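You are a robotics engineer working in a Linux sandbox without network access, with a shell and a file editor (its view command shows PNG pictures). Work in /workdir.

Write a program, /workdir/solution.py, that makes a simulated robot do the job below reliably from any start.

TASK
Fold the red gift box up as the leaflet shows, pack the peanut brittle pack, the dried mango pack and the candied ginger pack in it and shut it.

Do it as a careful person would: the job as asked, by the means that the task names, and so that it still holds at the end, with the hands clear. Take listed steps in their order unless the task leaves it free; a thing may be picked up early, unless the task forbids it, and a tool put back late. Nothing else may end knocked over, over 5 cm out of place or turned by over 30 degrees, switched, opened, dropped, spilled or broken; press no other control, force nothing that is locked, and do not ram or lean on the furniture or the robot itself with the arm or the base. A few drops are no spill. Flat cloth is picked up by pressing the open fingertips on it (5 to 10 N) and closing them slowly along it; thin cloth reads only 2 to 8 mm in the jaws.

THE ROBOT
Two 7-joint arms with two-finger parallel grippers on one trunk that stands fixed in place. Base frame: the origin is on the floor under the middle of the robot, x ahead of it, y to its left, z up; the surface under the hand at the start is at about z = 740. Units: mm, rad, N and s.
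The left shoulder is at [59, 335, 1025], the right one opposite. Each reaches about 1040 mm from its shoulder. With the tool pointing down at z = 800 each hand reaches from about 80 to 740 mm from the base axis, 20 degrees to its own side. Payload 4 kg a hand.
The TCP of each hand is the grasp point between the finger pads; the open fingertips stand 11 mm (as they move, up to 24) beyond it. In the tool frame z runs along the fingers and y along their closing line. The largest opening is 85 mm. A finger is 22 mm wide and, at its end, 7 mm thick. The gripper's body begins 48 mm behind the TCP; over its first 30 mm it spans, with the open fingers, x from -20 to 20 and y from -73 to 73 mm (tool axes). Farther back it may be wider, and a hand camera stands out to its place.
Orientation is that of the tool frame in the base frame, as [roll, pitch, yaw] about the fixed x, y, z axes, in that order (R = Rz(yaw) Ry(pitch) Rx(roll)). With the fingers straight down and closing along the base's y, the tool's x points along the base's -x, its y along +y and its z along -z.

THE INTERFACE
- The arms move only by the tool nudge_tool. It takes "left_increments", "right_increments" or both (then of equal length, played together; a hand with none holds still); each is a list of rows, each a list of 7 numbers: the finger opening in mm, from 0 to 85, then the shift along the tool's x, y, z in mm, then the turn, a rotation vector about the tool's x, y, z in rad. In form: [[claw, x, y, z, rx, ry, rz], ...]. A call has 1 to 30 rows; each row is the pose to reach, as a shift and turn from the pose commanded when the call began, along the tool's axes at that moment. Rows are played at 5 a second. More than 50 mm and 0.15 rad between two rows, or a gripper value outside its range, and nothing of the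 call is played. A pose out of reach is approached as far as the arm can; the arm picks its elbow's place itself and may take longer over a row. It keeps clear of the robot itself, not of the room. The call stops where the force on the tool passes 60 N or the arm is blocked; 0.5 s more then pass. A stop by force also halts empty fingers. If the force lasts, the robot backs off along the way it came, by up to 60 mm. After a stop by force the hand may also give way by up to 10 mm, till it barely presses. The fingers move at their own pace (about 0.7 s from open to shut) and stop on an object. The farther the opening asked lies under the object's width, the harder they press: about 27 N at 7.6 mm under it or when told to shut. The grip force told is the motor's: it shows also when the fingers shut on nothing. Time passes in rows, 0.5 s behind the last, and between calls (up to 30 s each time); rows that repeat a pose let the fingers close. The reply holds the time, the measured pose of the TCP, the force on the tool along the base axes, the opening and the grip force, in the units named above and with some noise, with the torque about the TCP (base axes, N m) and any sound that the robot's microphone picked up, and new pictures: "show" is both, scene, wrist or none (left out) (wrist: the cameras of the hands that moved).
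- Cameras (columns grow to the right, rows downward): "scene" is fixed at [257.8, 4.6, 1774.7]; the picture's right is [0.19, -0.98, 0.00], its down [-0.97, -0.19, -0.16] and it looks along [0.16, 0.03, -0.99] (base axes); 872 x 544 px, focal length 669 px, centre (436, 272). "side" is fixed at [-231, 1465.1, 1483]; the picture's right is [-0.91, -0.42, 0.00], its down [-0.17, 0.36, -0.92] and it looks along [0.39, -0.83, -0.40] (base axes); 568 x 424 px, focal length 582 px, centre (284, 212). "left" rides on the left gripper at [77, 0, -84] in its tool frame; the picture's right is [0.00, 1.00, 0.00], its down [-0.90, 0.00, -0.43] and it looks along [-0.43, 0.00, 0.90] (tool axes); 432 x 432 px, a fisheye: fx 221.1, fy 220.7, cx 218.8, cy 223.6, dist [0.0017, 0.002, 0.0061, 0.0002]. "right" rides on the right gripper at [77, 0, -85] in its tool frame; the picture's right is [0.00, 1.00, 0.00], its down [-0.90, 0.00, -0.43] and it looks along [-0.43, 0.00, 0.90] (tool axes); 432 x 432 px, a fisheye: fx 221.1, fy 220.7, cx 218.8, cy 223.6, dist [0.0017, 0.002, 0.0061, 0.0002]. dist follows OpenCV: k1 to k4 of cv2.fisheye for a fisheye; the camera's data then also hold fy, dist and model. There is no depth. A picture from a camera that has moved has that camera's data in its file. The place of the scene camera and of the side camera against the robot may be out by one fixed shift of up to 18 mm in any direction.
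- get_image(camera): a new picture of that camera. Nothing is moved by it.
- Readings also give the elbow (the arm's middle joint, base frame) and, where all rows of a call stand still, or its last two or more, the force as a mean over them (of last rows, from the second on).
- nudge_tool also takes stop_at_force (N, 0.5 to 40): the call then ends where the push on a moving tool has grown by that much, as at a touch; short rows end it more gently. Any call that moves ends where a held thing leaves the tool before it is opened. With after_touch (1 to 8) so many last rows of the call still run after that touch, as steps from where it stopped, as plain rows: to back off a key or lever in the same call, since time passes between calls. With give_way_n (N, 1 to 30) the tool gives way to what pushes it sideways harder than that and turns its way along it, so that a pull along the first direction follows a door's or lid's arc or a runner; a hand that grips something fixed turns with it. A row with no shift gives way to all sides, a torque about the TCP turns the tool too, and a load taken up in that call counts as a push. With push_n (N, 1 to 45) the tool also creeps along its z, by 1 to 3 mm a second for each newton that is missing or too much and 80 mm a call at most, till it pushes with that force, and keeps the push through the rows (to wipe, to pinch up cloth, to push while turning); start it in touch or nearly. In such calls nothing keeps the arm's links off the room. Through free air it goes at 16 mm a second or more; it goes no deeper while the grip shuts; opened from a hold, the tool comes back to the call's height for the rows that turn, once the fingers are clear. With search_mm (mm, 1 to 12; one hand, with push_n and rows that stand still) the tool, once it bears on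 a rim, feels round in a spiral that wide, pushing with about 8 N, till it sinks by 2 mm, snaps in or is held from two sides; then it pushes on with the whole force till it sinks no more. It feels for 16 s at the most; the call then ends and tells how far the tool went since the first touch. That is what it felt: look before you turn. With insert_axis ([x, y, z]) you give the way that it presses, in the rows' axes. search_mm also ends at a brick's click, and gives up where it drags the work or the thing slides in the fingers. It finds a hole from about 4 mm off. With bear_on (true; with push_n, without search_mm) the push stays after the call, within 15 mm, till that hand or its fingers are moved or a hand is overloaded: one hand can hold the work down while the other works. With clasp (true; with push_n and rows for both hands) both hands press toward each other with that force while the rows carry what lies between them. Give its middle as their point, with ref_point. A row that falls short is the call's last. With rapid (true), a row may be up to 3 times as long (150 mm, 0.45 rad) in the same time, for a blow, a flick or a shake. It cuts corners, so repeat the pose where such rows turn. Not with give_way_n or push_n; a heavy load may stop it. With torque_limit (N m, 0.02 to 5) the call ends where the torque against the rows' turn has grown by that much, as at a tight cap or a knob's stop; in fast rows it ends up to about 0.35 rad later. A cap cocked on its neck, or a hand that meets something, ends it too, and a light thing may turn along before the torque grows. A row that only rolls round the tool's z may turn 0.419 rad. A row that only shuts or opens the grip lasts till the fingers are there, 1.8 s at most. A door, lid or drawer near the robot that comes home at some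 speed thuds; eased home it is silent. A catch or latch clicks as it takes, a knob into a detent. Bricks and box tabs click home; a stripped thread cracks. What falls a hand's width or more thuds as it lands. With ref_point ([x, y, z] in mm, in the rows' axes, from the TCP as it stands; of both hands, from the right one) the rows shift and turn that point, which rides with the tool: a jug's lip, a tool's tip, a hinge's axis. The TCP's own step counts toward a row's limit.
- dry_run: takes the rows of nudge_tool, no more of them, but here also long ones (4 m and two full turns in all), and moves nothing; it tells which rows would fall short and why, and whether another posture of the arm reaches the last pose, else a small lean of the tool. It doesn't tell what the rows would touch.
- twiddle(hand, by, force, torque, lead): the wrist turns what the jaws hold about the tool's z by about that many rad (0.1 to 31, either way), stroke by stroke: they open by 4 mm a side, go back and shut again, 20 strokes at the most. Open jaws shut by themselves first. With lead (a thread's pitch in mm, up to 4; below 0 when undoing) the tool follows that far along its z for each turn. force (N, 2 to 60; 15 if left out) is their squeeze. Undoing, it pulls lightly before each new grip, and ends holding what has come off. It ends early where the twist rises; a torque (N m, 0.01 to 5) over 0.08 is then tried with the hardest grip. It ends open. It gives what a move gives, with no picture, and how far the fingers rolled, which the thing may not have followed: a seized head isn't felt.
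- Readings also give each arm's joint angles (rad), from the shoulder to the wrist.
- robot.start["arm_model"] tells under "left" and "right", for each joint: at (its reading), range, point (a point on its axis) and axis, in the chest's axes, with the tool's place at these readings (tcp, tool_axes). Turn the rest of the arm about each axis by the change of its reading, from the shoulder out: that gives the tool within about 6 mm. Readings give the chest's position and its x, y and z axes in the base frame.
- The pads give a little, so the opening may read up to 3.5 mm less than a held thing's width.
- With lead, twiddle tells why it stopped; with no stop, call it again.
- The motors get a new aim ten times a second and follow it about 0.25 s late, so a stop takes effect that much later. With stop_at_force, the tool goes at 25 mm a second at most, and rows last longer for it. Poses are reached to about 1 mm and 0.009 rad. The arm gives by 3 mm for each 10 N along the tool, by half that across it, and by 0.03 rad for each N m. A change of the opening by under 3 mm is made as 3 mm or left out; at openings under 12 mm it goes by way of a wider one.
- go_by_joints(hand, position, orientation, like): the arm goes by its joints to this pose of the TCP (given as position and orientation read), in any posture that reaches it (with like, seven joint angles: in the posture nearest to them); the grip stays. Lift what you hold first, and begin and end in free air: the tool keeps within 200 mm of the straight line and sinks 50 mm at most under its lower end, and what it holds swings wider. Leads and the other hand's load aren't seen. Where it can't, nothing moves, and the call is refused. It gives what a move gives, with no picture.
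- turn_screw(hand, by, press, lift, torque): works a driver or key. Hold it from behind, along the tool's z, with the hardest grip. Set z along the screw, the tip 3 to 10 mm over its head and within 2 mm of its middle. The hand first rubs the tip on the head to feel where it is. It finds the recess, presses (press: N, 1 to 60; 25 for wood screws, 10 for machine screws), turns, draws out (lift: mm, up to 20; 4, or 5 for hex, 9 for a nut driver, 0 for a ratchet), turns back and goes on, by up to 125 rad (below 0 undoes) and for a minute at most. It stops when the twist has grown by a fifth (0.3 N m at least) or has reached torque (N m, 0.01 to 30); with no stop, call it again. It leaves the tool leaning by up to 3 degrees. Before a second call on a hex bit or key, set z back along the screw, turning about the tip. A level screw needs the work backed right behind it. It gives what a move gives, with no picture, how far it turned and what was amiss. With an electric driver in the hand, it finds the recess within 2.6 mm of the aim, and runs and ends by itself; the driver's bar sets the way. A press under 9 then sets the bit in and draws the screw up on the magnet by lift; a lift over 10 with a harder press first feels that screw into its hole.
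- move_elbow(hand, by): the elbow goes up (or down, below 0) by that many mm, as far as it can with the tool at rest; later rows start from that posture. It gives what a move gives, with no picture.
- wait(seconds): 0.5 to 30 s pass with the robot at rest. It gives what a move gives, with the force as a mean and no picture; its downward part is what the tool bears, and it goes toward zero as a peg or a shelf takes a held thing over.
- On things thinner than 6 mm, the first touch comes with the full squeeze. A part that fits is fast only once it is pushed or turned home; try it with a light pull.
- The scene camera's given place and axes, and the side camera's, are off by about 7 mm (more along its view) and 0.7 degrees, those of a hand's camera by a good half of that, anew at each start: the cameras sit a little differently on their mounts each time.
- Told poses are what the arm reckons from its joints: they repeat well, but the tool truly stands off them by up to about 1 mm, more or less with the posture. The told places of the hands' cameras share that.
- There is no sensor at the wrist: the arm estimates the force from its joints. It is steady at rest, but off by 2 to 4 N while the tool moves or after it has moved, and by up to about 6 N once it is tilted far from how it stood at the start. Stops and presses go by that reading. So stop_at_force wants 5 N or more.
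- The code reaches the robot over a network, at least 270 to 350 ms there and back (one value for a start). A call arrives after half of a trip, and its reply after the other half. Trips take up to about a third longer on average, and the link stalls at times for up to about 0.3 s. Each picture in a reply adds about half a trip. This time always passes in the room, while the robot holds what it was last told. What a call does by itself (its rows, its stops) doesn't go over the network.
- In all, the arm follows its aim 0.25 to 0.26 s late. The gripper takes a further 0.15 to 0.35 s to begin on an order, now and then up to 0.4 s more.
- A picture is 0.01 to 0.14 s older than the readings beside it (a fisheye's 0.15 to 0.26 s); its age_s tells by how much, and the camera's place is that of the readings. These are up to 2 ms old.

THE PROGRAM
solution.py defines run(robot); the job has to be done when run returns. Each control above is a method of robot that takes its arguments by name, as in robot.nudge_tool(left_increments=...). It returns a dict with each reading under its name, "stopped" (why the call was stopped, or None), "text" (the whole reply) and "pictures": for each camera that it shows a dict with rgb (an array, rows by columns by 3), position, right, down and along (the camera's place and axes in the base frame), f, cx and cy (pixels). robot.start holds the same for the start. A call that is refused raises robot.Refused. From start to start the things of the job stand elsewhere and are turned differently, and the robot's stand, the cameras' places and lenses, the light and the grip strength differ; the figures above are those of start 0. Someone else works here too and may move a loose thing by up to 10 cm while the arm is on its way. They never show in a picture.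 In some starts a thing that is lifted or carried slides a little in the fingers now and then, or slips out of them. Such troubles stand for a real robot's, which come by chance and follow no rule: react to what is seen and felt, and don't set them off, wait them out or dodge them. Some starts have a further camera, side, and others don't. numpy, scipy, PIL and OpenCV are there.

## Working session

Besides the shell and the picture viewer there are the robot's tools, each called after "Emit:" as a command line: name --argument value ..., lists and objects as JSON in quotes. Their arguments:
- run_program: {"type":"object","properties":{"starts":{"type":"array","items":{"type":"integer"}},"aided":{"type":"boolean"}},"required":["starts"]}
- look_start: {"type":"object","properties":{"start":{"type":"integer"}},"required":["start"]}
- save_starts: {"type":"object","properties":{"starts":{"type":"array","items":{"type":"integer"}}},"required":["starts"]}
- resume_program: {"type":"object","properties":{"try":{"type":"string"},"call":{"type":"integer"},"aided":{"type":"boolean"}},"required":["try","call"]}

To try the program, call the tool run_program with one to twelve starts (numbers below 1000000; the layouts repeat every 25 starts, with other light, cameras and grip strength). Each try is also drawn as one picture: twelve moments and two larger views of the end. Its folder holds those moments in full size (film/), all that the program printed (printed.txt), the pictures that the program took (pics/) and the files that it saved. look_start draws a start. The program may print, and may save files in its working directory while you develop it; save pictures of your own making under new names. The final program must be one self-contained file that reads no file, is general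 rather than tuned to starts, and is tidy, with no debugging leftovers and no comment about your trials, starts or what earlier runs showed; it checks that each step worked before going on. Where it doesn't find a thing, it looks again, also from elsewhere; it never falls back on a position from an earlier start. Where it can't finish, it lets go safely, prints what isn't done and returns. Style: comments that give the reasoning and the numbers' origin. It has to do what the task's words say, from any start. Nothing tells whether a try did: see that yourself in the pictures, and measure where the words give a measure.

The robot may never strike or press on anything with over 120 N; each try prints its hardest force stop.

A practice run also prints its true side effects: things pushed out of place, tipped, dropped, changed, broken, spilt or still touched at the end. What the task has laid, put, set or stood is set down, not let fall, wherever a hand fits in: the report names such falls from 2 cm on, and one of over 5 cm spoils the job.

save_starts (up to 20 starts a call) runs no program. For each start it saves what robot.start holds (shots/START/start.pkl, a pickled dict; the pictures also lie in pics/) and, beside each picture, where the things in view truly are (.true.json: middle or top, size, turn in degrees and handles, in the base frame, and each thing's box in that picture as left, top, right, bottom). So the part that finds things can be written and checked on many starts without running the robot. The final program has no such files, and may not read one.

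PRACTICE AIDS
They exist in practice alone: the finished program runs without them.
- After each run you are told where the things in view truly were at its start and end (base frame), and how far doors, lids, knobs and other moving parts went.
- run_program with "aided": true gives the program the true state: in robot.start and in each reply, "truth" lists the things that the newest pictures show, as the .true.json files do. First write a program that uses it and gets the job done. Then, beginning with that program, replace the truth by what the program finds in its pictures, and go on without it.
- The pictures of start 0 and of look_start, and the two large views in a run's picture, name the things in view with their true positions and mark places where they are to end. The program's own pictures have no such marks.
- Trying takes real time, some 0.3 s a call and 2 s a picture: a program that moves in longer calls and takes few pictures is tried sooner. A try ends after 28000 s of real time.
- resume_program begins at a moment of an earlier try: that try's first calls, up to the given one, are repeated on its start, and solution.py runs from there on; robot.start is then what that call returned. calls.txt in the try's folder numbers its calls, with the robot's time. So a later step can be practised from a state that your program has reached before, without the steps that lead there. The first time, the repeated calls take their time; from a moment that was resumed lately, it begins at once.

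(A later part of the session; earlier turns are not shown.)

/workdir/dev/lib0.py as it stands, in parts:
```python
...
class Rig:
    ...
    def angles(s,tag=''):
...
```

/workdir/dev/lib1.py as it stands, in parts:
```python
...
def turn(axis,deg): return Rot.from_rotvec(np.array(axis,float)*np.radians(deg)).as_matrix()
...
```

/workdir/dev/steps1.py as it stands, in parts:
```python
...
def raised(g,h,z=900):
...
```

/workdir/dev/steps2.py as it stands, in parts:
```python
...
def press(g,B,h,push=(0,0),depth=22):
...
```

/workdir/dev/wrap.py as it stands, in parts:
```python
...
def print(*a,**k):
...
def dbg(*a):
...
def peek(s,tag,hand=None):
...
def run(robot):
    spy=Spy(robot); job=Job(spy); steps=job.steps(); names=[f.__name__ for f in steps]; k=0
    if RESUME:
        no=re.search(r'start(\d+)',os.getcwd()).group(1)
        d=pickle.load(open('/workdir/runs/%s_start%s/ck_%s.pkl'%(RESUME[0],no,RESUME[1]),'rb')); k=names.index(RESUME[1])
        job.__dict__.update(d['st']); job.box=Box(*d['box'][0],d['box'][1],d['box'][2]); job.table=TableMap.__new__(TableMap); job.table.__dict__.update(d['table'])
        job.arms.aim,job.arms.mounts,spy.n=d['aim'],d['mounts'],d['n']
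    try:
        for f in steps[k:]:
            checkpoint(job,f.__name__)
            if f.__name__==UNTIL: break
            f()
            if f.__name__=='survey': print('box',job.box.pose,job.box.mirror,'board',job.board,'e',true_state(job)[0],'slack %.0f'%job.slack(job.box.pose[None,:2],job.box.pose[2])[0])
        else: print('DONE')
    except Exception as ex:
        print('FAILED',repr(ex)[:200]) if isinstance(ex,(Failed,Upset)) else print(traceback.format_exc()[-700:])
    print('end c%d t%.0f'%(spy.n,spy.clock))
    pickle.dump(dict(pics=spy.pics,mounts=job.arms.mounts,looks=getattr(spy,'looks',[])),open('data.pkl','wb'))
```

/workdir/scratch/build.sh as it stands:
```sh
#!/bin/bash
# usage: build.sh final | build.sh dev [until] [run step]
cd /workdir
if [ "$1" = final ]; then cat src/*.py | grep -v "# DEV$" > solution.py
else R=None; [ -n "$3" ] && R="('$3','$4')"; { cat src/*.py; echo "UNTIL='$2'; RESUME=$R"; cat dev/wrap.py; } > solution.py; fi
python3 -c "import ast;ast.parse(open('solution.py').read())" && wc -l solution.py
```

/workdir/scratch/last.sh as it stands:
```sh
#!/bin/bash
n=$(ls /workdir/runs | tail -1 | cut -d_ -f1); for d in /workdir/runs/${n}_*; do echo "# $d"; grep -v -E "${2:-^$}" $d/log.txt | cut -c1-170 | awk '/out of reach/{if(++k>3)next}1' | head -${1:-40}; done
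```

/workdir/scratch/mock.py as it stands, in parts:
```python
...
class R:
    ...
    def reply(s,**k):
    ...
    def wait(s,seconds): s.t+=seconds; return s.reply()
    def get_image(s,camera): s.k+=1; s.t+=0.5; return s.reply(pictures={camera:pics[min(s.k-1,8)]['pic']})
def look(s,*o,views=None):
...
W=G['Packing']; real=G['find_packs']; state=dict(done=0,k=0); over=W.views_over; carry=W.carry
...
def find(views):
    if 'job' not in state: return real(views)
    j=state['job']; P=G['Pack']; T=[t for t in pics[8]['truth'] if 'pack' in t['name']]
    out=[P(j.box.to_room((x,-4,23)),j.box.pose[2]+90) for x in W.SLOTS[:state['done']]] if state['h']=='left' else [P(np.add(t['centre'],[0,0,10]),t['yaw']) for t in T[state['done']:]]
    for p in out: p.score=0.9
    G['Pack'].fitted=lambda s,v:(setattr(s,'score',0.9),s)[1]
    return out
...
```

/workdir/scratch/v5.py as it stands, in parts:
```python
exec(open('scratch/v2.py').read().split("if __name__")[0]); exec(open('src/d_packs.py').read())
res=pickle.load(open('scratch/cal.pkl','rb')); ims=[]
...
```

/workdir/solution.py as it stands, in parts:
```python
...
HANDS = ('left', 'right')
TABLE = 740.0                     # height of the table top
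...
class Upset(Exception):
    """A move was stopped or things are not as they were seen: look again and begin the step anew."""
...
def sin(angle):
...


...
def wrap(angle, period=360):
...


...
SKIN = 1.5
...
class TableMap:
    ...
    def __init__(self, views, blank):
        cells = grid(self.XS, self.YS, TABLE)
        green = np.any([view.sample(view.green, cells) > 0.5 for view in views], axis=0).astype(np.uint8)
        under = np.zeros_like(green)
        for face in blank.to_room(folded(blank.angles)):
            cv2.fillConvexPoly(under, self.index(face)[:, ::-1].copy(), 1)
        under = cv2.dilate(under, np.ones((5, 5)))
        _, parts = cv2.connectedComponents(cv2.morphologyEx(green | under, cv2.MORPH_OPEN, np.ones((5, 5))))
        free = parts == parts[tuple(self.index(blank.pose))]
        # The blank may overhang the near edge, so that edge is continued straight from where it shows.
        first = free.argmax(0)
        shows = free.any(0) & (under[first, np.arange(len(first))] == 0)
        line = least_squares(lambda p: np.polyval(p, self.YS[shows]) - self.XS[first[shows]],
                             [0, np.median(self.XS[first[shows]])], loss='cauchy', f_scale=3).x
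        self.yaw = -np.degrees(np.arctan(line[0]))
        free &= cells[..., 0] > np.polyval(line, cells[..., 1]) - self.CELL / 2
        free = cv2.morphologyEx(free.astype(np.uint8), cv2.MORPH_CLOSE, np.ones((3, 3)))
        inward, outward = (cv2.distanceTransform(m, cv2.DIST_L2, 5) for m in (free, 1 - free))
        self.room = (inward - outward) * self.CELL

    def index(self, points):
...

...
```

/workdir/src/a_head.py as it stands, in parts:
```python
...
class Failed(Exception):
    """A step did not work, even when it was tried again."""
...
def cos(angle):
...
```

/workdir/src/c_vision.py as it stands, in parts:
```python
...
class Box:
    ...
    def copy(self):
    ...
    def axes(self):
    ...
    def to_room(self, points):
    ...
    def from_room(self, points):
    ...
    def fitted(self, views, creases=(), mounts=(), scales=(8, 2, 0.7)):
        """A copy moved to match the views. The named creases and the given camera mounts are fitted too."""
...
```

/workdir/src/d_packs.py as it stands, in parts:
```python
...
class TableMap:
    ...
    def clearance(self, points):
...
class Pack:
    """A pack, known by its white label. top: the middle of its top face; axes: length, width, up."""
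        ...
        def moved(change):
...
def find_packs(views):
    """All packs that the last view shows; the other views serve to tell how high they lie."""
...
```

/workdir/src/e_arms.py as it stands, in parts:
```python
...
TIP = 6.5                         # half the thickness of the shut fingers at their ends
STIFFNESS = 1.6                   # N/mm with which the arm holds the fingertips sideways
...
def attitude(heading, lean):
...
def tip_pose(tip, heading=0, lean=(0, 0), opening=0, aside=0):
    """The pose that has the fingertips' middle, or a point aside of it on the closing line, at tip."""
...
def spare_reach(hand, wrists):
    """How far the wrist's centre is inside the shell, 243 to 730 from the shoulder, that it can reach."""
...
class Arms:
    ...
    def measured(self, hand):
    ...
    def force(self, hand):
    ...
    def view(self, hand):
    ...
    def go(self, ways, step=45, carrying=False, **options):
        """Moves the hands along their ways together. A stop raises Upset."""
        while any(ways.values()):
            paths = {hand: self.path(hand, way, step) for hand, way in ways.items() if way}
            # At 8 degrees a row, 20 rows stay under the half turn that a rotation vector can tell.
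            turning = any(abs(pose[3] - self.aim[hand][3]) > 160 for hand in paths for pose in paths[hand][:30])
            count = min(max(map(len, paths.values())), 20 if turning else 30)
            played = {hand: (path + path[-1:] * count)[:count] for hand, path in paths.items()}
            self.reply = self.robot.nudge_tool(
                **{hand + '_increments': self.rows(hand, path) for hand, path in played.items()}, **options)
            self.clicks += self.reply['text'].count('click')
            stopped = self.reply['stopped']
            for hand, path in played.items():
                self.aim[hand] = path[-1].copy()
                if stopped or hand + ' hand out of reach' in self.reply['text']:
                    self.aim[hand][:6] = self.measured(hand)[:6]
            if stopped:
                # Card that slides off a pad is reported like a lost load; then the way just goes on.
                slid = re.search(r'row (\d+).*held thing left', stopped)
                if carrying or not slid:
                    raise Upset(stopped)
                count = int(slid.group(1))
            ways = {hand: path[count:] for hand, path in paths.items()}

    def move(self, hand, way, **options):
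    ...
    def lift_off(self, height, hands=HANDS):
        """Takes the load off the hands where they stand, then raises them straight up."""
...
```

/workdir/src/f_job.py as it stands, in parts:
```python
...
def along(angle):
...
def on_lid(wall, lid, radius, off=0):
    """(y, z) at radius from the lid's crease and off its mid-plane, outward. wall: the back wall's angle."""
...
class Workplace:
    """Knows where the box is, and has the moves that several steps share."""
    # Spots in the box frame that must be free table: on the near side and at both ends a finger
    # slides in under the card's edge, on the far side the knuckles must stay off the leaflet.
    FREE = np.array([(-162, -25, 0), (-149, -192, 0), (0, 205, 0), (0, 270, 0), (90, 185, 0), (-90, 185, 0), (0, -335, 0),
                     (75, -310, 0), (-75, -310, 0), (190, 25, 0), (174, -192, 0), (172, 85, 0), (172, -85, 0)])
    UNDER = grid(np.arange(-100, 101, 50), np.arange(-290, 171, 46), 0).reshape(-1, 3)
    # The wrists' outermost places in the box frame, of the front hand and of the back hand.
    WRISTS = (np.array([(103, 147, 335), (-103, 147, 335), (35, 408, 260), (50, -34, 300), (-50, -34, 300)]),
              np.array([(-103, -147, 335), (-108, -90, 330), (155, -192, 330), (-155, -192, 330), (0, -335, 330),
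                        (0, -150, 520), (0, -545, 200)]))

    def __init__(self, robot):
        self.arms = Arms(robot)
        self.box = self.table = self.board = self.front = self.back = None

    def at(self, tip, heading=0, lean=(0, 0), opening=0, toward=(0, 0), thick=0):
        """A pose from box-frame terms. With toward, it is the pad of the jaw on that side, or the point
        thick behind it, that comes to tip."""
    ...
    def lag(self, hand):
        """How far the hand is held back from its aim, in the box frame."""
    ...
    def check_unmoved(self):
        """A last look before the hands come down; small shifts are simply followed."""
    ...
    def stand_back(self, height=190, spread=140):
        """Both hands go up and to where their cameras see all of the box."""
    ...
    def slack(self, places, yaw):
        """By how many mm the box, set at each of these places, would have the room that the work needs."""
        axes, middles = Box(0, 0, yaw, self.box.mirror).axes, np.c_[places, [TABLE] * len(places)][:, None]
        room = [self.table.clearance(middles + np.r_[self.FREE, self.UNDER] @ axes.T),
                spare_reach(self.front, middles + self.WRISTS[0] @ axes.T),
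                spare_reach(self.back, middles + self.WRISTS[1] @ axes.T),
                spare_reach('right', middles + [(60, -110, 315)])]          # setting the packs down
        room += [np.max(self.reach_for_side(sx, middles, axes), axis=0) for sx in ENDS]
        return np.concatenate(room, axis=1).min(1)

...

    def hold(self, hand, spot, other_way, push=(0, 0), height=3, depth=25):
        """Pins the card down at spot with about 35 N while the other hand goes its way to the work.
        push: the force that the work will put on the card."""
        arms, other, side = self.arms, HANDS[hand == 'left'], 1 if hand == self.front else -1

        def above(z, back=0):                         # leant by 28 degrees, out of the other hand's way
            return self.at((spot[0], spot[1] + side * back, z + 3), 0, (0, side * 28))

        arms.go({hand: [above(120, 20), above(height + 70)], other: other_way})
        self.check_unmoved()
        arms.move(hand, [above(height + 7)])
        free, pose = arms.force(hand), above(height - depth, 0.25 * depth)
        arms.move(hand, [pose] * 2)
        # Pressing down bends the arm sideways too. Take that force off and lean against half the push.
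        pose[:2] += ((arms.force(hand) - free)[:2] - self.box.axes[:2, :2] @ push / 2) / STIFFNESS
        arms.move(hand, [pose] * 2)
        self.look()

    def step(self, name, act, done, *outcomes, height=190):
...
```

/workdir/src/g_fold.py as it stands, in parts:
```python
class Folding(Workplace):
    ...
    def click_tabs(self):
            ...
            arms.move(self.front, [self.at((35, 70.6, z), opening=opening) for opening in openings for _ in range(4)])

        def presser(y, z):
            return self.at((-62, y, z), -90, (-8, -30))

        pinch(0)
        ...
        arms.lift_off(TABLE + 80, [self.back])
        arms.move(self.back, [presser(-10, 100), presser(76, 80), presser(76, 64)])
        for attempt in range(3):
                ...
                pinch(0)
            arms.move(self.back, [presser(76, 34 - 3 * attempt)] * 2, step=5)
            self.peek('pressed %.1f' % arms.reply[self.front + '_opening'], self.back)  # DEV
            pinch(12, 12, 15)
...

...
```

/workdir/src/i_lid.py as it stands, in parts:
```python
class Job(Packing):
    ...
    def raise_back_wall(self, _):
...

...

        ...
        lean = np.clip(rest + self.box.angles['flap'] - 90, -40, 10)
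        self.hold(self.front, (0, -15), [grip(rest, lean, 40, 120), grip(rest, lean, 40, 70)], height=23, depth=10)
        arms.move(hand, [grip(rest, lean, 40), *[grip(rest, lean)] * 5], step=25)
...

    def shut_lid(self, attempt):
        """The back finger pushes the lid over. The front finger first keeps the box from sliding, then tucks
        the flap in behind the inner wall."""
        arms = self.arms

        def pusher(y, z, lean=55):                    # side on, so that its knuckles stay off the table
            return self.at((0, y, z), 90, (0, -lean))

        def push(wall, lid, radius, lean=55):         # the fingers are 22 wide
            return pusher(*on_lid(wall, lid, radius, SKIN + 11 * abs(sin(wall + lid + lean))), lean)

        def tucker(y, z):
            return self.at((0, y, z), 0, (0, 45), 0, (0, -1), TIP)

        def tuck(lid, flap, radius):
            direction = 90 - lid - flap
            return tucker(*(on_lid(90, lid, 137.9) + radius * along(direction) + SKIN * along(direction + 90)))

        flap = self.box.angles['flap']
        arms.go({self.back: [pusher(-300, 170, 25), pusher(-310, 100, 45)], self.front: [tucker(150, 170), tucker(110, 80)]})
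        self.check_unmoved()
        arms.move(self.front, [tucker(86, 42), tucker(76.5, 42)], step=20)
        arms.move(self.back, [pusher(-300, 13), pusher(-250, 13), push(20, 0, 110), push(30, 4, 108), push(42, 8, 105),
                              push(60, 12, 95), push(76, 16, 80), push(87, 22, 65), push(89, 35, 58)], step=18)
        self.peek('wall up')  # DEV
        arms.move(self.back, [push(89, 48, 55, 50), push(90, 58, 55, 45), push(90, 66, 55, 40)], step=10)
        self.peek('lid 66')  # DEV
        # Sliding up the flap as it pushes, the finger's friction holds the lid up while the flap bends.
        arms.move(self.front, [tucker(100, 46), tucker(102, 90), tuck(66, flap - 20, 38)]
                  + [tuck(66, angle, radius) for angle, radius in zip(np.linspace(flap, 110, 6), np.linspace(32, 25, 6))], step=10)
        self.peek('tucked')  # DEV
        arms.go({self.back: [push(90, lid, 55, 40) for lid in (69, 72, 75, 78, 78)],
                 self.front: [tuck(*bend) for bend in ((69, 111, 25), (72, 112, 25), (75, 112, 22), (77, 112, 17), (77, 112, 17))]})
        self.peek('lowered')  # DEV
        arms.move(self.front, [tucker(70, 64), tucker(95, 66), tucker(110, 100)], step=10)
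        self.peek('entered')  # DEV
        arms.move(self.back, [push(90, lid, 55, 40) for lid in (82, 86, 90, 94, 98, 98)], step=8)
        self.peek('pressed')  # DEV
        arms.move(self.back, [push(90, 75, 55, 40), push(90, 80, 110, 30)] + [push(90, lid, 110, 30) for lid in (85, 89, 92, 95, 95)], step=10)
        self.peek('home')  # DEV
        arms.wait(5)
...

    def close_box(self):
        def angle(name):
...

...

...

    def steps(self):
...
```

```bash
cd /workdir; python3 - <<'E'
import re
def sub(f,a,b):
    s=open(f).read(); assert s.count(a)==1,(f,a,s.count(a)); open(f,'w').write(s.replace(a,b))
sub('src/e_arms.py','''            stopped = self.reply['stopped']
            for hand, path in played.items():
                self.aim[hand] = path[-1].copy()
                if stopped or hand + ' hand out of reach' in self.reply['text']:
                    self.aim[hand][:6] = self.measured(hand)[:6]
            if stopped:
                # Card that slides off a pad is reported like a lost load; then the way just goes on.
                slid = re.search(r'row (\\d+).*held thing left', stopped)
                if carrying or not slid:
                    raise Upset(stopped)
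                count = int(slid.group(1))
            ways = {hand: path[count:] for hand, path in paths.items()}
''','''            stopped, ways = self.reply['stopped'], {hand: path[count:] for hand, path in paths.items()}
            for hand in HANDS:
                path = paths.get(hand, [self.aim[hand]])
                self.aim[hand] = path[:count][-1].copy()
                # A stop makes the measured pose the commanded one, for a hand that stood still too.
                if stopped or hand + ' hand out of reach' in self.reply['text']:
                    self.aim[hand][:6] = self.measured(hand)[:6]
                # Card that slides off a pad is reported like a lost load; then the way just goes on.
                slid = re.search(r'row (\\d+).*held thing left', stopped or '')
                if slid and not carrying:
                    ways[hand] = path[int(slid.group(1)):] or path[-1:]
            if stopped and (carrying or not slid):
                raise Upset(stopped)
''')
sub('src/f_job.py','''    def hold(self, hand, spot, other_way, push=(0, 0), height=3, depth=25):
        """Pins the card down at spot with about 35 N while the other hand goes its way to the work.
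        push: the force that the work will put on the card."""
        arms, other, side = self.arms, HANDS[hand == 'left'], 1 if hand == self.front else -1

        def above(z, back=0):                         # leant by 28 degrees, out of the other hand's way
            return self.at((spot[0], spot[1] + side * back, z + 3), 0, (0, side * 28))

        arms.go({hand: [above(120, 20), above(height + 70)], other: other_way})
        self.check_unmoved()
        arms.move(hand, [above(height + 7)])
        free, pose = arms.force(hand), above(height - depth, 0.25 * depth)
        arms.move(hand, [pose] * 2)
        # Pressing down bends the arm sideways too. Take that force off and lean against half the push.
        pose[:2] += ((arms.force(hand) - free)[:2] - self.box.axes[:2, :2] @ push / 2) / STIFFNESS
        arms.move(hand, [pose] * 2)
        self.look()
''','''    def press(self, hand, pose, force):
        """Presses down with about this force and returns the force felt. pose(depth) is aimed that far under
        the surface. The arm's stiffness depends on its posture, so a light press gauges it first."""
        arms = self.arms
        arms.move(hand, [pose(-7)])
        free, depth = arms.force(hand), min(force / 1.5, 12)
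        arms.move(hand, [pose(depth)] * 2, step=10)
        felt = (arms.force(hand) - free)[2]
        depth += (force - felt) / np.clip(felt / max(self.lag(hand)[2], 1), 1.3, 3)
        arms.move(hand, [pose(depth)] * 2, step=10)
        dbg('press %.0f' % felt, 'depth %.0f' % depth, arms.force(hand) - free, self.lag(hand))  # DEV
        return arms.force(hand) - free

    def hold(self, hand, spot, other_way, push=(0, 0), height=3, force=35):
        """Pins the card down at spot while the other hand goes its way to the work.
        push: the force that the work will put on the card."""
        arms, other, side = self.arms, HANDS[hand == 'left'], 1 if hand == self.front else -1

        def above(z, back=0):                         # leant by 28 degrees, out of the other hand's way
            return self.at((spot[0], spot[1] + side * back, z + 3), 0, (0, side * 28))

        arms.go({hand: [above(120, 20), above(height + 70)], other: other_way})
        self.check_unmoved()
        felt = self.press(hand, lambda depth: above(height - depth, max(depth / 4, 0)), force)
        # Pressing down bends the arm sideways too. Take that force off and lean against half the push.
        shift = (felt[:2] - self.box.axes[:2, :2] @ push / 2) / STIFFNESS
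        arms.move(hand, [arms.aim[hand] + np.r_[shift, 0, 0, 0, 0, 0]] * 2)
        self.look()
''')
sub('src/f_job.py','(0, -150, 520), (0, -545, 200)]','(0, -150, 520), (0, -575, 205)]')
sub('src/f_job.py','(35, 408, 260)','(35, 435, 260)')
sub('src/f_job.py','''                spare_reach('right', middles + [(60, -110, 315)])]          # setting the packs down
''','''                spare_reach('right', middles + [(60, -110, 315)]),          # setting the packs down
                # The room's wall is about 110 beyond the table's left end, and the arm is some 100 thick.
                self.table.left_end + 25 - (middles + np.concatenate(self.WRISTS) @ axes.T)[..., 1]]
''')
sub('src/c_vision.py','''        inward, outward =''','''        self.left_end = np.median([self.YS[np.nonzero(row)[0][-1]] for row in free if row.any()])
        inward, outward =''')
sub('src/g_fold.py','''            arms.move(self.back, [presser(76, 34 - 3 * attempt)] * 2, step=5)
''','''            self.press(self.back, lambda depth: presser(76, 57 - depth), 38 + 3 * attempt)
''')
sub('src/g_fold.py','''presser(76, 80), presser(76, 64)])''','''presser(76, 80)])''')
sub('src/i_lid.py','height=23, depth=10)','height=23, force=12)')
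s=open('src/i_lid.py').read()
a=s.index('    def shut_lid'); b=s.index('    def close_box')
s=s[:a]+'''    def shut_lid(self, attempt):
        """The back finger pushes the lid over. The front finger first keeps the box from sliding, then guides
        the flap in behind the inner wall."""
        arms = self.arms

        def pusher(y, z, lean=55):                    # side on, so that its knuckles stay off the table
            return self.at((0, y, z), 90, (0, -lean))

        def push(wall, lid, radius, lean=55):         # the fingers are 22 wide, and the arm gives by about 5
            return pusher(*on_lid(wall, lid, radius, SKIN + 11 * abs(sin(wall + lid + lean)) - 5 * (lid > 20)), lean)

        def tucker(y, z):                             # (y, z) of the fingertip's corner
            return self.at((0, y - 2.5, z), 0, (0, 45), 0, (0, -1), TIP)

        arms.go({self.back: [pusher(-300, 170, 25), pusher(-310, 100, 45)],
                 self.front: [self.at((0, 120, 170), 0, (0, 30)), tucker(105, 80)]})
        self.check_unmoved()
        arms.move(self.front, [tucker(88, 42), tucker(76.5, 42)], step=20)
        if self.box.angles['lid'] < 30:
            way = [pusher(-300, 13), pusher(-250, 13), push(20, 0, 110), push(30, 4, 108), push(42, 8, 105),
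                   push(60, 12, 95), push(76, 16, 80), push(87, 22, 65), push(89, 35, 58), push(89, 48, 55, 50)]
        else:
            # It has been shut and has sprung open. The lid's crease is soft now, so the back wall itself is pushed.
            way = [pusher(-200, 30), pusher(-140, 16)] + [pusher(*on_lid(wall, 0, -12, SKIN + 11 * abs(sin(wall + 55)) - 3))
                                                          for wall in (40, 55, 70, 80, 90)]
            way += [pusher(-81, 50), push(90, 45, 8), push(90, 55, 20, 50), push(90, 60, 40, 45)]
        arms.move(self.back, way + [push(90, 60, 55, 45), push(90, 66, 55, 40)], step=16)
        self.peek('lid 66')  # DEV
        # Sliding up the flap as it pushes, the finger's friction holds the lid up while the flap bends.
        arms.move(self.front, [tucker(100, 46), tucker(100, 84), tucker(84, 80), tucker(70, 80), tucker(58, 82)], step=10)
        self.peek('tucked')  # DEV
        # The fingertip then stays just over the wall top and overhangs it, and the flap slides down past it.
        arms.go({self.back: [push(90, lid, 55, 40) for lid in (68, 70, 72, 74, 76, 78, 80, 82, 82)],
                 self.front: [tucker(*spot) for spot in ((58, 78), (58, 74), (58, 70), (58.5, 66), (59, 62), (60, 62),
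                                                         (61, 62), (62, 62), (62, 62))]})
        self.peek('lowered')  # DEV
        arms.move(self.front, [tucker(72, 63), tucker(92, 63), tucker(92, 42), tucker(76.5, 42)], step=10)
        self.peek('entered')  # DEV
        arms.move(self.back, [push(90, lid, radius, 35) for lid, radius in
                              ((86, 55), (88, 55), (87, 70), (87, 95), (90, 95), (93, 95), (95, 95), (95, 95))], step=10)
        self.peek('home')  # DEV
        arms.wait(5)
        arms.go({self.back: [push(90, lid, 95, 35) for lid in (92, 90, 88, 85, 82, 78, 72, 60)],
                 self.front: [tucker(76.5, 42)] * 5 + [tucker(85, 42), tucker(100, 50)]})

'''+s[b:]
open('src/i_lid.py','w').write(s)
sub('dev/wrap.py','''    try:
        for f in steps[k:]:''','''        job.table.__dict__.setdefault('left_end',790)
    try:
        if 'experiment' in globals(): k=names.index(experiment(job))
        for f in steps[k:]:''')
E
cat > dev/exp.py <<'E'
def experiment(job):
    arms=job.arms; spy=arms.robot; spy.n=289
    arms.aim={h:np.zeros(7) for h in HANDS}; arms.aim={h:arms.measured(h) for h in HANDS}; arms.aim['right'][6]=39; arms.aim['left'][6]=60
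    print('aim',arms.aim['right'])
    def show(tag):
        r=spy.get_image(camera='right'); T={t['name']:t for t in r['truth']}
        print(tag,'w %.1f'%arms.reply['right_opening'],[(n[0],job.box.from_room(t['centre']).round(1).tolist()) for n,t in T.items() if n.endswith('pack')])
    show('held'); pose=arms.aim['right'].copy()
    for w in (42,45,48):
        arms.move('right',[np.r_[pose[:6],w]]*4); show('open %d'%w)
    let_go=np.r_[pose[:6],48]; out=let_go-np.r_[attitude(pose[3],pose[4:6])[:,2]*65,0,0,0,0]
    arms.move('right',[out],step=15); show('out')
    arms.lift_off(TABLE+105); job.stand_back(); job.look()
    return 'close_box'
E
scratch/build.sh dev; python3 scratch/mock.py 2 | tail -4;python3 scratch/mock.py 20 | tail -4; scratch/build.sh dev none 034 pack; cat dev/exp.py >> solution.py
```

```text
1291 solution.py

end c15 t28

t 28.3 {}

end c15 t28

t 28.3 {}
1291 solution.pyTraceback (most recent call last):
  File "<stdin>", line 83, in <module>
  File "<stdin>", line 3, in sub
AssertionError: ('src/c_vision.py', '        inward, outward =', 0)
```

```bash
cd /workdir; grep -n "inward, outward" src/*.py; python3 - <<'E'
import re
def sub(f,a,b):
    s=open(f).read(); assert s.count(a)==1,(f,a,s.count(a)); open(f,'w').write(s.replace(a,b))
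sub('src/d_packs.py','''        inward, outward =''','''        self.left_end = np.median([self.YS[np.nonzero(row)[0][-1]] for row in free if row.any()])
        inward, outward =''')
sub('src/g_fold.py','''            arms.move(self.back, [presser(76, 34 - 3 * attempt)] * 2, step=5)
''','''            self.press(self.back, lambda depth: presser(76, 57 - depth), 38 + 3 * attempt)
''')
sub('src/g_fold.py','''presser(76, 80), presser(76, 64)])''','''presser(76, 80)])''')
sub('src/i_lid.py','height=23, depth=10)','height=23, force=12)')
s=open('src/i_lid.py').read()
a=s.index('    def shut_lid'); b=s.index('    def close_box')
s=s[:a]+'''    def shut_lid(self, attempt):
        """The back finger pushes the lid over. The front finger first keeps the box from sliding, then guides
        the flap in behind the inner wall."""
        arms = self.arms

        def pusher(y, z, lean=55):                    # side on, so that its knuckles stay off the table
            return self.at((0, y, z), 90, (0, -lean))

        def push(wall, lid, radius, lean=55):         # the fingers are 22 wide, and the arm gives by about 5
            return pusher(*on_lid(wall, lid, radius, SKIN + 11 * abs(sin(wall + lid + lean)) - 5 * (lid > 20)), lean)

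        def tucker(y, z):                             # (y, z) of the fingertip's corner
            return self.at((0, y - 2.5, z), 0, (0, 45), 0, (0, -1), TIP)

        arms.go({self.back: [pusher(-300, 170, 25), pusher(-310, 100, 45)],
                 self.front: [self.at((0, 120, 170), 0, (0, 30)), tucker(105, 80)]})
        self.check_unmoved()
        arms.move(self.front, [tucker(88, 42), tucker(76.5, 42)], step=20)
        if self.box.angles['lid'] < 30:
            way = [pusher(-300, 13), pusher(-250, 13), push(20, 0, 110), push(30, 4, 108), push(42, 8, 105),
                   push(60, 12, 95), push(76, 16, 80), push(87, 22, 65), push(89, 35, 58), push(89, 48, 55, 50)]
        else:
            # It has been shut and has sprung open. The lid's crease is soft now, so the back wall itself is pushed.
            way = [pusher(-200, 30), pusher(-140, 16)] + [pusher(*on_lid(wall, 0, -12, SKIN + 11 * abs(sin(wall + 55)) - 3))
                                                          for wall in (40, 55, 70, 80, 90)]
            way += [pusher(-81, 50), push(90, 45, 8), push(90, 55, 20, 50), push(90, 60, 40, 45)]
        arms.move(self.back, way + [push(90, 60, 55, 45), push(90, 66, 55, 40)], step=16)
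        self.peek('lid 66')  # DEV
        # Sliding up the flap as it pushes, the finger's friction holds the lid up while the flap bends.
        arms.move(self.front, [tucker(100, 46), tucker(100, 84), tucker(84, 80), tucker(70, 80), tucker(58, 82)], step=10)
        self.peek('tucked')  # DEV
        # The fingertip then stays just over the wall top and overhangs it, and the flap slides down past it.
        arms.go({self.back: [push(90, lid, 55, 40) for lid in (68, 70, 72, 74, 76, 78, 80, 82, 82)],
                 self.front: [tucker(*spot) for spot in ((58, 78), (58, 74), (58, 70), (58.5, 66), (59, 62), (60, 62),
                                                         (61, 62), (62, 62), (62, 62))]})
        self.peek('lowered')  # DEV
        arms.move(self.front, [tucker(72, 63), tucker(92, 63), tucker(92, 42), tucker(76.5, 42)], step=10)
        self.peek('entered')  # DEV
        arms.move(self.back, [push(90, lid, radius, 35) for lid, radius in
                              ((86, 55), (88, 55), (87, 70), (87, 95), (90, 95), (93, 95), (95, 95), (95, 95))], step=10)
        self.peek('home')  # DEV
        arms.wait(5)
        arms.go({self.back: [push(90, lid, 95, 35) for lid in (92, 90, 88, 85, 82, 78, 72, 60)],
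                 self.front: [tucker(76.5, 42)] * 5 + [tucker(85, 42), tucker(100, 50)]})

'''+s[b:]
open('src/i_lid.py','w').write(s)
sub('dev/wrap.py','''    try:
        for f in steps[k:]:''','''        job.table.__dict__.setdefault('left_end',790)
    try:
        if 'experiment' in globals(): k=names.index(experiment(job))
        for f in steps[k:]:''')
E
scratch/build.sh dev; python3 scratch/mock.py 2 | tail -6;python3 scratch/mock.py 20 | tail -6; scratch/build.sh dev none 034 pack; cat dev/exp.py >> solution.py
```

```text
src/d_packs.py:27:        inward, outward = (cv2.distanceTransform(m, cv2.DIST_L2, 5) for m in (free, 1 - free))
1296 solution.py
box [337.  224.1   3.8] -1 board [ 363.8 -155.8  769.4] e None slack -104
 slide [337.  224.1   3.8] [ 48.   20.  -19.2] slack -104
DONE
end c351 t638

t 638.0000000000002 {}
box [345.2 205.2  -9.3] 1 board [ 323.3 -219.3  769.6] e None slack -36
 slide [345.2 205.2  -9.3] [48.   0.   0.3] slack -36
DONE
end c353 t644

t 644.0000000000001 {}
1296 solution.py
```

Emit:
resume_program --try "034_start3" --call 289 --aided true

```text
start 3: the program ran to its end; ended at 694 s after 66 calls; force stops 0; side effects: none; picture: runs/035_start3/film.png
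truly, at the start (base frame, mm): red gift box middle [492.0, 104.0, 741.0], turned 179.0 degrees; peanut brittle pack middle [470.0, -300.0, 758.0], turned -119.0 degrees; red gift box inside top [492.0, 102.0, 743.0], turned 179.0 degrees; dried mango pack middle [539.0, -338.0, 758.0], turned -119.0 degrees; candied ginger pack middle [607.0, -376.0, 758.0], turned -119.0 degrees; sweets board middle [539.0, -338.0, 744.0], turned -119.0 degrees; red gift box lid flap middle [486.0, -175.0, 741.0], turned to 0.0 degrees (shut 90.0, open 0.0); red gift box left lid wing middle [593.0, -92.0, 741.0], turned to 0.0 degrees (shut 90.0, open 0.0); red gift box lid middle [488.0, -87.0, 741.0], turned to -0.0 degrees (shut 90.0, open 0.0); red gift box right side middle [377.0, 107.0, 741.0], turned to 0.0 degrees (shut 90.0, open 0.0); red gift box back wall middle [490.0, 6.0, 741.0], turned to -0.0 degrees (shut 90.0, open 0.0); red gift box front wall middle [495.0, 202.0, 741.0], turned to -0.0 degrees (shut 90.0, open 0.0); red gift box right back ear middle [375.0, 9.0, 741.0], turned to 0.0 degrees (shut 90.0, open 0.0); red gift box right front ear middle [379.0, 207.0, 741.0], turned to -0.0 degrees (shut 90.0, open 0.0); red gift box wall top middle [495.0, 230.0, 741.0], turned to -0.0 degrees (shut 90.0, open 0.0); red gift box right lid wing middle [383.0, -88.0, 741.0], turned to 0.0 degrees (shut 90.0, open 0.0)
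truly, at the end (base frame, mm): red gift box middle [522.0, 108.0, 741.0], turned 178.0 degrees; peanut brittle pack middle [582.0, 98.0, 753.0], turned -93.0 degrees; red gift box inside top [522.0, 106.0, 743.0], turned 178.0 degrees; dried mango pack middle [462.0, 106.0, 753.0], turned -92.0 degrees; candied ginger pack middle [522.0, 102.0, 753.0], turned -92.0 degrees; red gift box right front ear middle [462.0, 181.0, 766.0], turned to 89.6 degrees (shut 90.0, open 0.0); red gift box wall top middle [525.0, 179.0, 790.0], turned to 88.7 degrees (shut 90.0, open 0.0); red gift box front wall middle [525.0, 182.0, 766.0], turned to 89.4 degrees (shut 90.0, open 0.0); red gift box inner wall middle [525.0, 175.0, 766.0], turned to 90.4 degrees (shut 90.0, open 0.0); red gift box lid flap middle [524.0, 170.0, 768.0], turned to 86.2 degrees (shut 90.0, open 0.0); red gift box right back ear middle [454.0, 39.0, 766.0], turned to 89.4 degrees (shut 90.0, open 0.0); red gift box back wall middle [519.0, 32.0, 766.0], turned to 87.4 degrees (shut 90.0, open 0.0); red gift box left front ear middle [587.0, 176.0, 766.0], turned to 89.6 degrees (shut 90.0, open 0.0); red gift box left back ear middle [584.0, 34.0, 766.0], turned to 89.4 degrees (shut 90.0, open 0.0); red gift box right side middle [430.0, 111.0, 766.0], turned to 89.6 degrees (shut 90.0, open 0.0); red gift box right lid wing middle [436.0, 107.0, 770.0], turned to 92.9 degrees (shut 90.0, open 0.0)
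truly, parts that move: red gift box lid flap turns from 90 (shut) to 0 (open) degrees: 0 at the start, -4.4 to 140.2 on the way, 86.2 at the end; red gift box left lid wing turns from 90 (shut) to 0 (open) degrees: 0 at the start, 0 to 165.7 on the way, 94.7 at the end; red gift box lid turns from 90 (shut) to 0 (open) degrees: -0 at the start, -0.4 to 93.5 on the way, 93.5 at the end; red gift box right side turns from 90 (shut) to 0 (open) degrees: 0 at the start, 0 to 160.2 on the way, 89.6 at the end; red gift box back wall turns from 90 (shut) to 0 (open) degrees: -0 at the start, -1.3 to 90.6 on the way, 87.4 at the end; red gift box front wall turns from 90 (shut) to 0 (open) degrees: -0 at the start, -0.1 to 90.6 on the way, 89.4 at the end; red gift box right back ear turns from 90 (shut) to 0 (open) degrees: 0 at the start, -76.5 to 147.8 on the way, 89.4 at the end; red gift box right front ear turns from 90 (shut) to 0 (open) degrees: -0 at the start, -76.5 to 148.1 on the way, 89.6 at the end
```

```bash
cd /workdir; scratch/last.sh 50
```

```text
# /workdir/runs/035_start3
aim [521.1 102.7 771.5 -92.3  -0.1  -0.1  39. ]
held w 41.9 [('p', [54.4, -7.4, 13.0]), ('d', [-58.8, -4.8, 13.0]), ('c', [-2.7, -7.1, 13.0])]
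open 42 w 42.4 [('p', [57.4, -7.3, 13.0]), ('d', [-62.8, -5.0, 13.0]), ('c', [-2.7, -7.1, 13.0])]
open 45 w 45.1 [('p', [57.4, -7.3, 13.0]), ('d', [-62.8, -5.0, 13.0]), ('c', [-2.7, -7.1, 13.0])]
open 48 w 48.3 [('p', [57.4, -7.3, 13.0]), ('d', [-62.8, -5.0, 13.0]), ('c', [-2.7, -7.1, 13.0])]
out w 48.3 [('p', [57.4, -7.3, 13.0]), ('d', [-62.8, -5.0, 13.0]), ('c', [-2.7, -7.1, 13.0])]
  . lifted c316 e [ 0.2 -0.7 -0.2] tilt 0 ('F', [3, -1, -5], [0, -1, 0]) fl=-4 wt=89 bw=82 Fbe=89 Nbe=89
  . refolded c320 e [ 0.4 -0.7 -0.2] tilt 0 ('F', [2, 0, 0], [0, 1, 2]) fl=129 Nwg=93 Fwg=95
 c326 t638 cost0.01 mv3 e-0.6,-1.0 bw=13/15 fl=71/70
  . lid 66 c334 e [-0.2  1.2] tilt 0 ('F', [0, 3, -2], [1, 1, 0]) ('F', [1, -5, 3], [0, 0, 0]) L=70 fl=70 bw=90
  . tucked c337 e [-0.2  1.2] tilt 0 ('F', [0, 6, -2], [1, 3, 0]) ('F', [0, -6, 6], [0, -1, 2]) fl=101
  . lowered c340 e [-0.2  1.2] tilt 0 ('F', [-1, 4, -2], [1, 3, -2]) ('F', [1, -8, 13], [0, -2, 6]) fl=100 L=79
  . entered c343 e [-0.2  1.2] tilt 0 ('F', [0, 3, -2], [1, 1, 1]) ('F', [4, -2, 5], [0, 0, 1]) fl=93 L=86
  . home c346 e [-0.3  0.8  0.2] tilt 0 ('F', [1, 2, -2], [1, 1, 0]) ('F', [1, -4, 12], [0, 1, 8]) L=92 fl=88
 c352 t688 cost0.02 mv2 e-2.3,-1.4,0.2 bw=87/87 L=98/94 fl=97/86 Nbe=88/89
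 c355 t692 cost0.00 mv3 e-0.4,-1.4,0.4 L=90 Fbe=88/89
DONE
end c355 t692
```

```bash
cd /workdir
cat > src/h_pack.py <<'E'


class Packing(Folding):
    """Sets the packs side by side into the open box, with the right hand."""
    CARRY = 56                    # a carried pack's underside: just over the walls, so that it cannot fall far
    DEPTH = 14                    # how far down a pack's sides the fingertips go
    GRIP = 39                     # 3 under the pack's width holds it well and does not crush it

    def views_over(self, hand, spot):
        """Two views from 110 mm apart, which tell how high a pack lies."""
        views = []
        for side in (55, -55):
            self.arms.move(hand, [np.array([spot[0] - 77, spot[1] + side, 930, 0, 0, 0, 60])] * 2)
            views.append(self.arms.view(hand))
        return views

    def left_away(self):
        self.arms.move('left', [np.array([self.box.pose[0] - 80, self.box.pose[1] + 290, 930, 0, 0, 0, 60])])

    def lies_well(self, pack):
        """Whether a pack lies flat and square in the box, clear of where the flap comes down."""
        x, y, z = self.box.from_room(pack.top)
        return z < 32 and abs(wrap(pack.yaw - self.box.pose[2] - 90, 180)) < 10 and abs(x) < 70 and abs(y + 4) < 13

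    def take_stock(self):
        """Returns the x of the packs that are in place, and the others with the views that show them."""
        arms, middle = self.arms, self.box.to_room((0, 0, 0))
        board = middle + [0, -470, 0] if self.board is None else self.board
        arms.lift_off(TABLE + 105)
        arms.move('right', [np.array([board[0] - 77, board[1] + 55, 930, 0, 0, 0, 60])])
        views = self.views_over('left', middle)
        self.look(views=views)
        inside = [pack for pack in find_packs(views) if np.abs(self.box.from_room(pack.top)[:2]).max() < 115]
        placed = sorted(self.box.from_room(pack.top)[0] for pack in inside if self.lies_well(pack))
        loose = [(pack, views) for pack in inside if not self.lies_well(pack)]
        if loose:                                     # it takes up room that another pack would need
            return placed, loose
        # A pack that has slipped lies somewhere between the board and the box.
        for spot in (board, (board + middle) / 2, board + [-60, -110, 0], board + [50, 0, 0]):
            if len(placed + loose) >= 3:
                break
            self.left_away()
            views = self.views_over('right', spot)
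            loose += [(pack, views) for pack in find_packs(views)
                      if (np.linalg.norm(pack.top - board) < 200 or self.table.clearance(pack.top) > 0)
                      and all(np.linalg.norm(pack.top - other.top) > 17 for other in inside + [p for p, _ in loose])]
        return placed, sorted(loose, key=lambda found: -found[0].score)[:3 - len(placed)]

    def make_place(self, placed):
        """The x for the next pack. The wings come down at 80 to 88 from the middle, so the packs should lie
        within 55 of it. The jaws need 18 beside a pack as they open; so the box is filled from one side,
        and the gap that the jaws have left is closed by a push."""
        if len(placed) == 2 and placed[1] - placed[0] > 106:
            return np.mean(placed)
        side = 1 if sum(placed) >= 0 else -1
        if placed:
            last, wanted = min(side * x for x in placed), (46, 7)[len(placed) - 1]
            if last < wanted - 5:
                def finger(x, z):
                    return self.at((side * x, -4, z), 90 * self.box.mirror, (side * 6, 0), 0, (side, 0), TIP)

                behind = max(last - Pack.WIDTH / 2 - 8, -70)
                self.arms.move('left', [finger(behind, 110), finger(behind, 34), finger(behind, 34)])
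                self.arms.move('left', [finger(behind, 10)], stop_at_force=10)
                end = finger(wanted - Pack.WIDTH / 2, 10)
                self.arms.move('left', [end, end, finger(wanted - 30, 12), finger(wanted - 30, 110)], step=12)
        return side * (46, -14, -51)[len(placed)]

    def grip_pose(self, top, heading, lean, opening, roll=0):
        """The pose that holds a pack by its long sides. The hand leans along the pack; roll tips the pack
        itself about its length, toward the box frame's x."""
        axes = turn(self.box.axes[:, 0] @ [[0, 1, 0], [-1, 0, 0], [0, 0, 0]], roll)
        return tip_pose(top - axes @ [0, 0, self.DEPTH], heading, along(heading) * lean + self.box.axes[:2, 0] * roll, opening)

    def choose_grip(self, pack, x):
        """Headings at the pack and in the box, and the lean, with which the arm reaches both."""
        def merit(grip):
            start, end, lean = grip
            wrists = [top + 320 * np.r_[along(heading) * sin(lean), cos(lean)] + [0, 0, rise]
                      for top, heading in ((pack.top, start), (self.box.to_room((x, 0, 23)), end)) for rise in (0, 60)]
            return min(spare_reach('right', np.array(wrists)).min(), 35) - abs(lean) / 3 - abs(end - start) / 90

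        def headings(yaw):                            # the right wrist rolls from -140 to 210
            return [h for h in wrap(yaw, 180) + np.array([-180, 0, 180]) if -125 < h < 150]

        return max(((start, end, lean) for start in headings(pack.yaw) for end in headings(self.box.pose[2] + 90)
                    for lean in (0, 12, -12, 22, -22)), key=merit)

    def holds_pack(self):
        return self.GRIP + 0.5 < self.arms.reply['right_opening'] < Pack.WIDTH + 2.5

    def pick(self, pack, views, heading, lean):
        """Takes a last look from right above, then grips the pack. Returns it as it was seen then."""
        arms = self.arms
        above = self.grip_pose(pack.top + [0, 0, 70], heading, lean, 56)
        arms.move('right', [raised(above, 60), above, above])
        seen = pack.fitted([*views, arms.view('right')])
        if seen.score < 0.6 or np.linalg.norm(seen.top - pack.top) > 14:
            raise Upset('the pack is not where it was seen')
        heading += wrap(seen.yaw - heading, 180)
        arms.move('right', [self.grip_pose(seen.top + [0, 0, 25], heading, lean, 56)] * 2, step=25)
        arms.move('right', [self.grip_pose(seen.top, heading, lean, 56)], stop_at_force=10)
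        arms.move('right', [self.grip_pose(seen.top, heading, lean, self.GRIP)] * 5)
        if not self.holds_pack():
            raise Upset('the pack is not in the fingers')
        return seen, heading

    def carry(self, pack, start, x, end, lean):
        """Straight to the box, over the flap and the wings, which are lower than the walls, and down into it."""
        arms, height, yaw = self.arms, self.CARRY + Pack.HEIGHT, self.box.pose[2]
        # Next to a side the hand leans inward, or its knuckle would meet the wall.
        roll = -np.sign(x) * np.clip(abs(x) - 41, 0, 12)
        first = np.r_[pack.top[:2], max(TABLE + height, pack.top[2] + 25)]
        last = self.box.to_room((x, -4, height + abs(roll) / 3))
        way = [self.grip_pose(first + (last - first) * part, start + (end - start) * part, lean, self.GRIP, roll * part ** 2)
               for part in np.linspace(0, 1, 9)]
        arms.move('right', way[:1], step=15, carrying=True)
        arms.move('right', way[1:] + way[-1:], step=40, carrying=True)
        if not self.holds_pack():
            raise Upset('the pack has slipped out')
        # The pack may have slid in the fingers on the way, and the box may have been moved.
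        views = [arms.view(hand) for hand in HANDS]
        seen = Pack(last, end, [roll * np.sign(self.box.axes[:2, 0] @ along(end - 90)), 0]).fitted(views[1:])
        slid = np.clip((seen.top - last)[:2] @ along(end), -25, 25) * (seen.score > 0.55)
        print('slid %.2f' % seen.score, seen.top - last, seen.tilt)  # DEV
        self.look(views=views)
        end += self.box.pose[2] - yaw

        def over(z):
            return self.grip_pose(self.box.to_room((x, -4, z)) - np.r_[slid * along(end), 0], end, lean, self.GRIP, roll)

        arms.move('right', [over(last[2] - TABLE)], carrying=True)
        try:
            arms.move('right', [over(2 * SKIN + Pack.HEIGHT + 21 * sin(abs(roll)) + 1)], carrying=True, stop_at_force=8)
        except Upset as upset:                        # it has touched down early, or slipped
            print(f'setting a pack down: {upset}')
        pose = arms.aim['right']
        let_go = np.r_[pose[:6], 47]
        out = let_go - np.r_[attitude(pose[3], pose[4:6])[:, 2] * 65, 0, 0, 0, 0]
        arms.move('right', [let_go] * 5 + [out], step=15)

    def pack(self):
        for _ in range(10):
            try:
                placed, loose = self.take_stock()
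                print('placed', np.array(placed), [(self.box.from_room(p.top).round(), round(p.score, 2)) for p, _ in loose])  # DEV
                if len(placed) >= 3:
                    return
                if not loose:
                    raise Upset('no pack was found')
                # A pack that lies on top of another goes first. Else they are taken as the task names them:
                # the peanut brittle lies farthest from the ginger, which has the palest wrapper.
                palest = max((pack for pack, _ in loose), key=lambda pack: pack.paleness)
                pack, views = max(loose, key=lambda found: (found[0].top[2] > TABLE + 38,
                                                            np.linalg.norm(found[0].top - palest.top)))
                x = self.make_place(placed)
                self.left_away()
                start, end, lean = self.choose_grip(pack, x)
                pack, start = self.pick(pack, views, start, lean)
                self.carry(pack, start, x, end, lean)
            except Upset as upset:
                print(f'packing: {upset}')
                self.put_down()
        raise Failed('packing')

    def put_down(self):
        """After an upset: whatever the right hand holds is lowered till it touches, and let go."""
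        arms = self.arms
        pose = np.r_[arms.measured('right')[:6], arms.aim['right'][6]]
        if pose[6] == self.GRIP:
            if self.holds_pack():
                try:
                    arms.move('right', [raised(pose, TABLE + 26 - pose[2])], carrying=True, stop_at_force=8)
                except Upset:
                    pass
            arms.move('right', [np.r_[arms.aim['right'][:6], 52]] * 4)
E
python3 - <<'E'
def sub(f,a,b):
    s=open(f).read(); assert s.count(a)==1,(f,a,s.count(a)); open(f,'w').write(s.replace(a,b))
# the left hand only has to make way once
sub('/workdir/src/h_pack.py','''        self.arms.move('left', [np.array([self.box.pose[0] - 80, self.box.pose[1] + 290, 930, 0, 0, 0, 60])])
''','''        away = np.array([self.box.pose[0] - 80, self.box.pose[1] + 290, 930, 0, 0, 0, 60])
        if np.abs(self.arms.aim['left'] - away).max() > 5:
            self.arms.move('left', [away])
''')
sub('/workdir/scratch/mock.py',"for x in W.SLOTS[:state['done']]]","for x in ([],[46],[46,-14],[49,7,-53])[state['done']]]")
E
scratch/build.sh dev; for s in 2 20 21; do python3 scratch/mock.py $s | tail -9 | cut -c1-200; done
```

```text
1324 solution.py
 slide [337.  224.1   3.8] [ 48.   20.  -19.2] slack -104
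placed [] [(array([ 17., 385.,  28.]), 0.9), (array([ 94., 393.,  28.]), 0.9), (array([172., 400.,  28.]), 0.9)]
placed [46.] [(array([ 94., 393.,  28.]), 0.9), (array([172., 400.,  28.]), 0.9)]
placed [-14.  46.] [(array([172., 400.,  28.]), 0.9)]
placed [-53.   7.  49.] []
DONE
end c357 t649

t 648.6000000000003 {}
 slide [345.2 205.2  -9.3] [48.   0.   0.3] slack -36
placed [] [(array([  69., -428.,   28.]), 0.9), (array([  -9., -431.,   28.]), 0.9), (array([ -87., -434.,   28.]), 0.9)]
placed [46.] [(array([  -9., -431.,   28.]), 0.9), (array([ -87., -434.,   28.]), 0.9)]
placed [-14.  46.] [(array([ -87., -434.,   28.]), 0.9)]
placed [-53.   7.  49.] []
DONE
end c359 t654

t 654.0000000000002 {}
Traceback (most recent call last):
  File "/workdir/scratch/mock.py", line 8, in <module>
    D=pickle.load(open(f'/workdir/runs/031_start{S}/data.pkl','rb')); pics=[d for d in D if d['cam']!='scene']
                  ~~~~^^^^^^^^^^^^^^^^^^^^^^^^^^^^^^^^^^^^^^^^^^^^^
FileNotFoundError: [Errno 2] No such file or directory: '/workdir/runs/031_start21/data.pkl'
```

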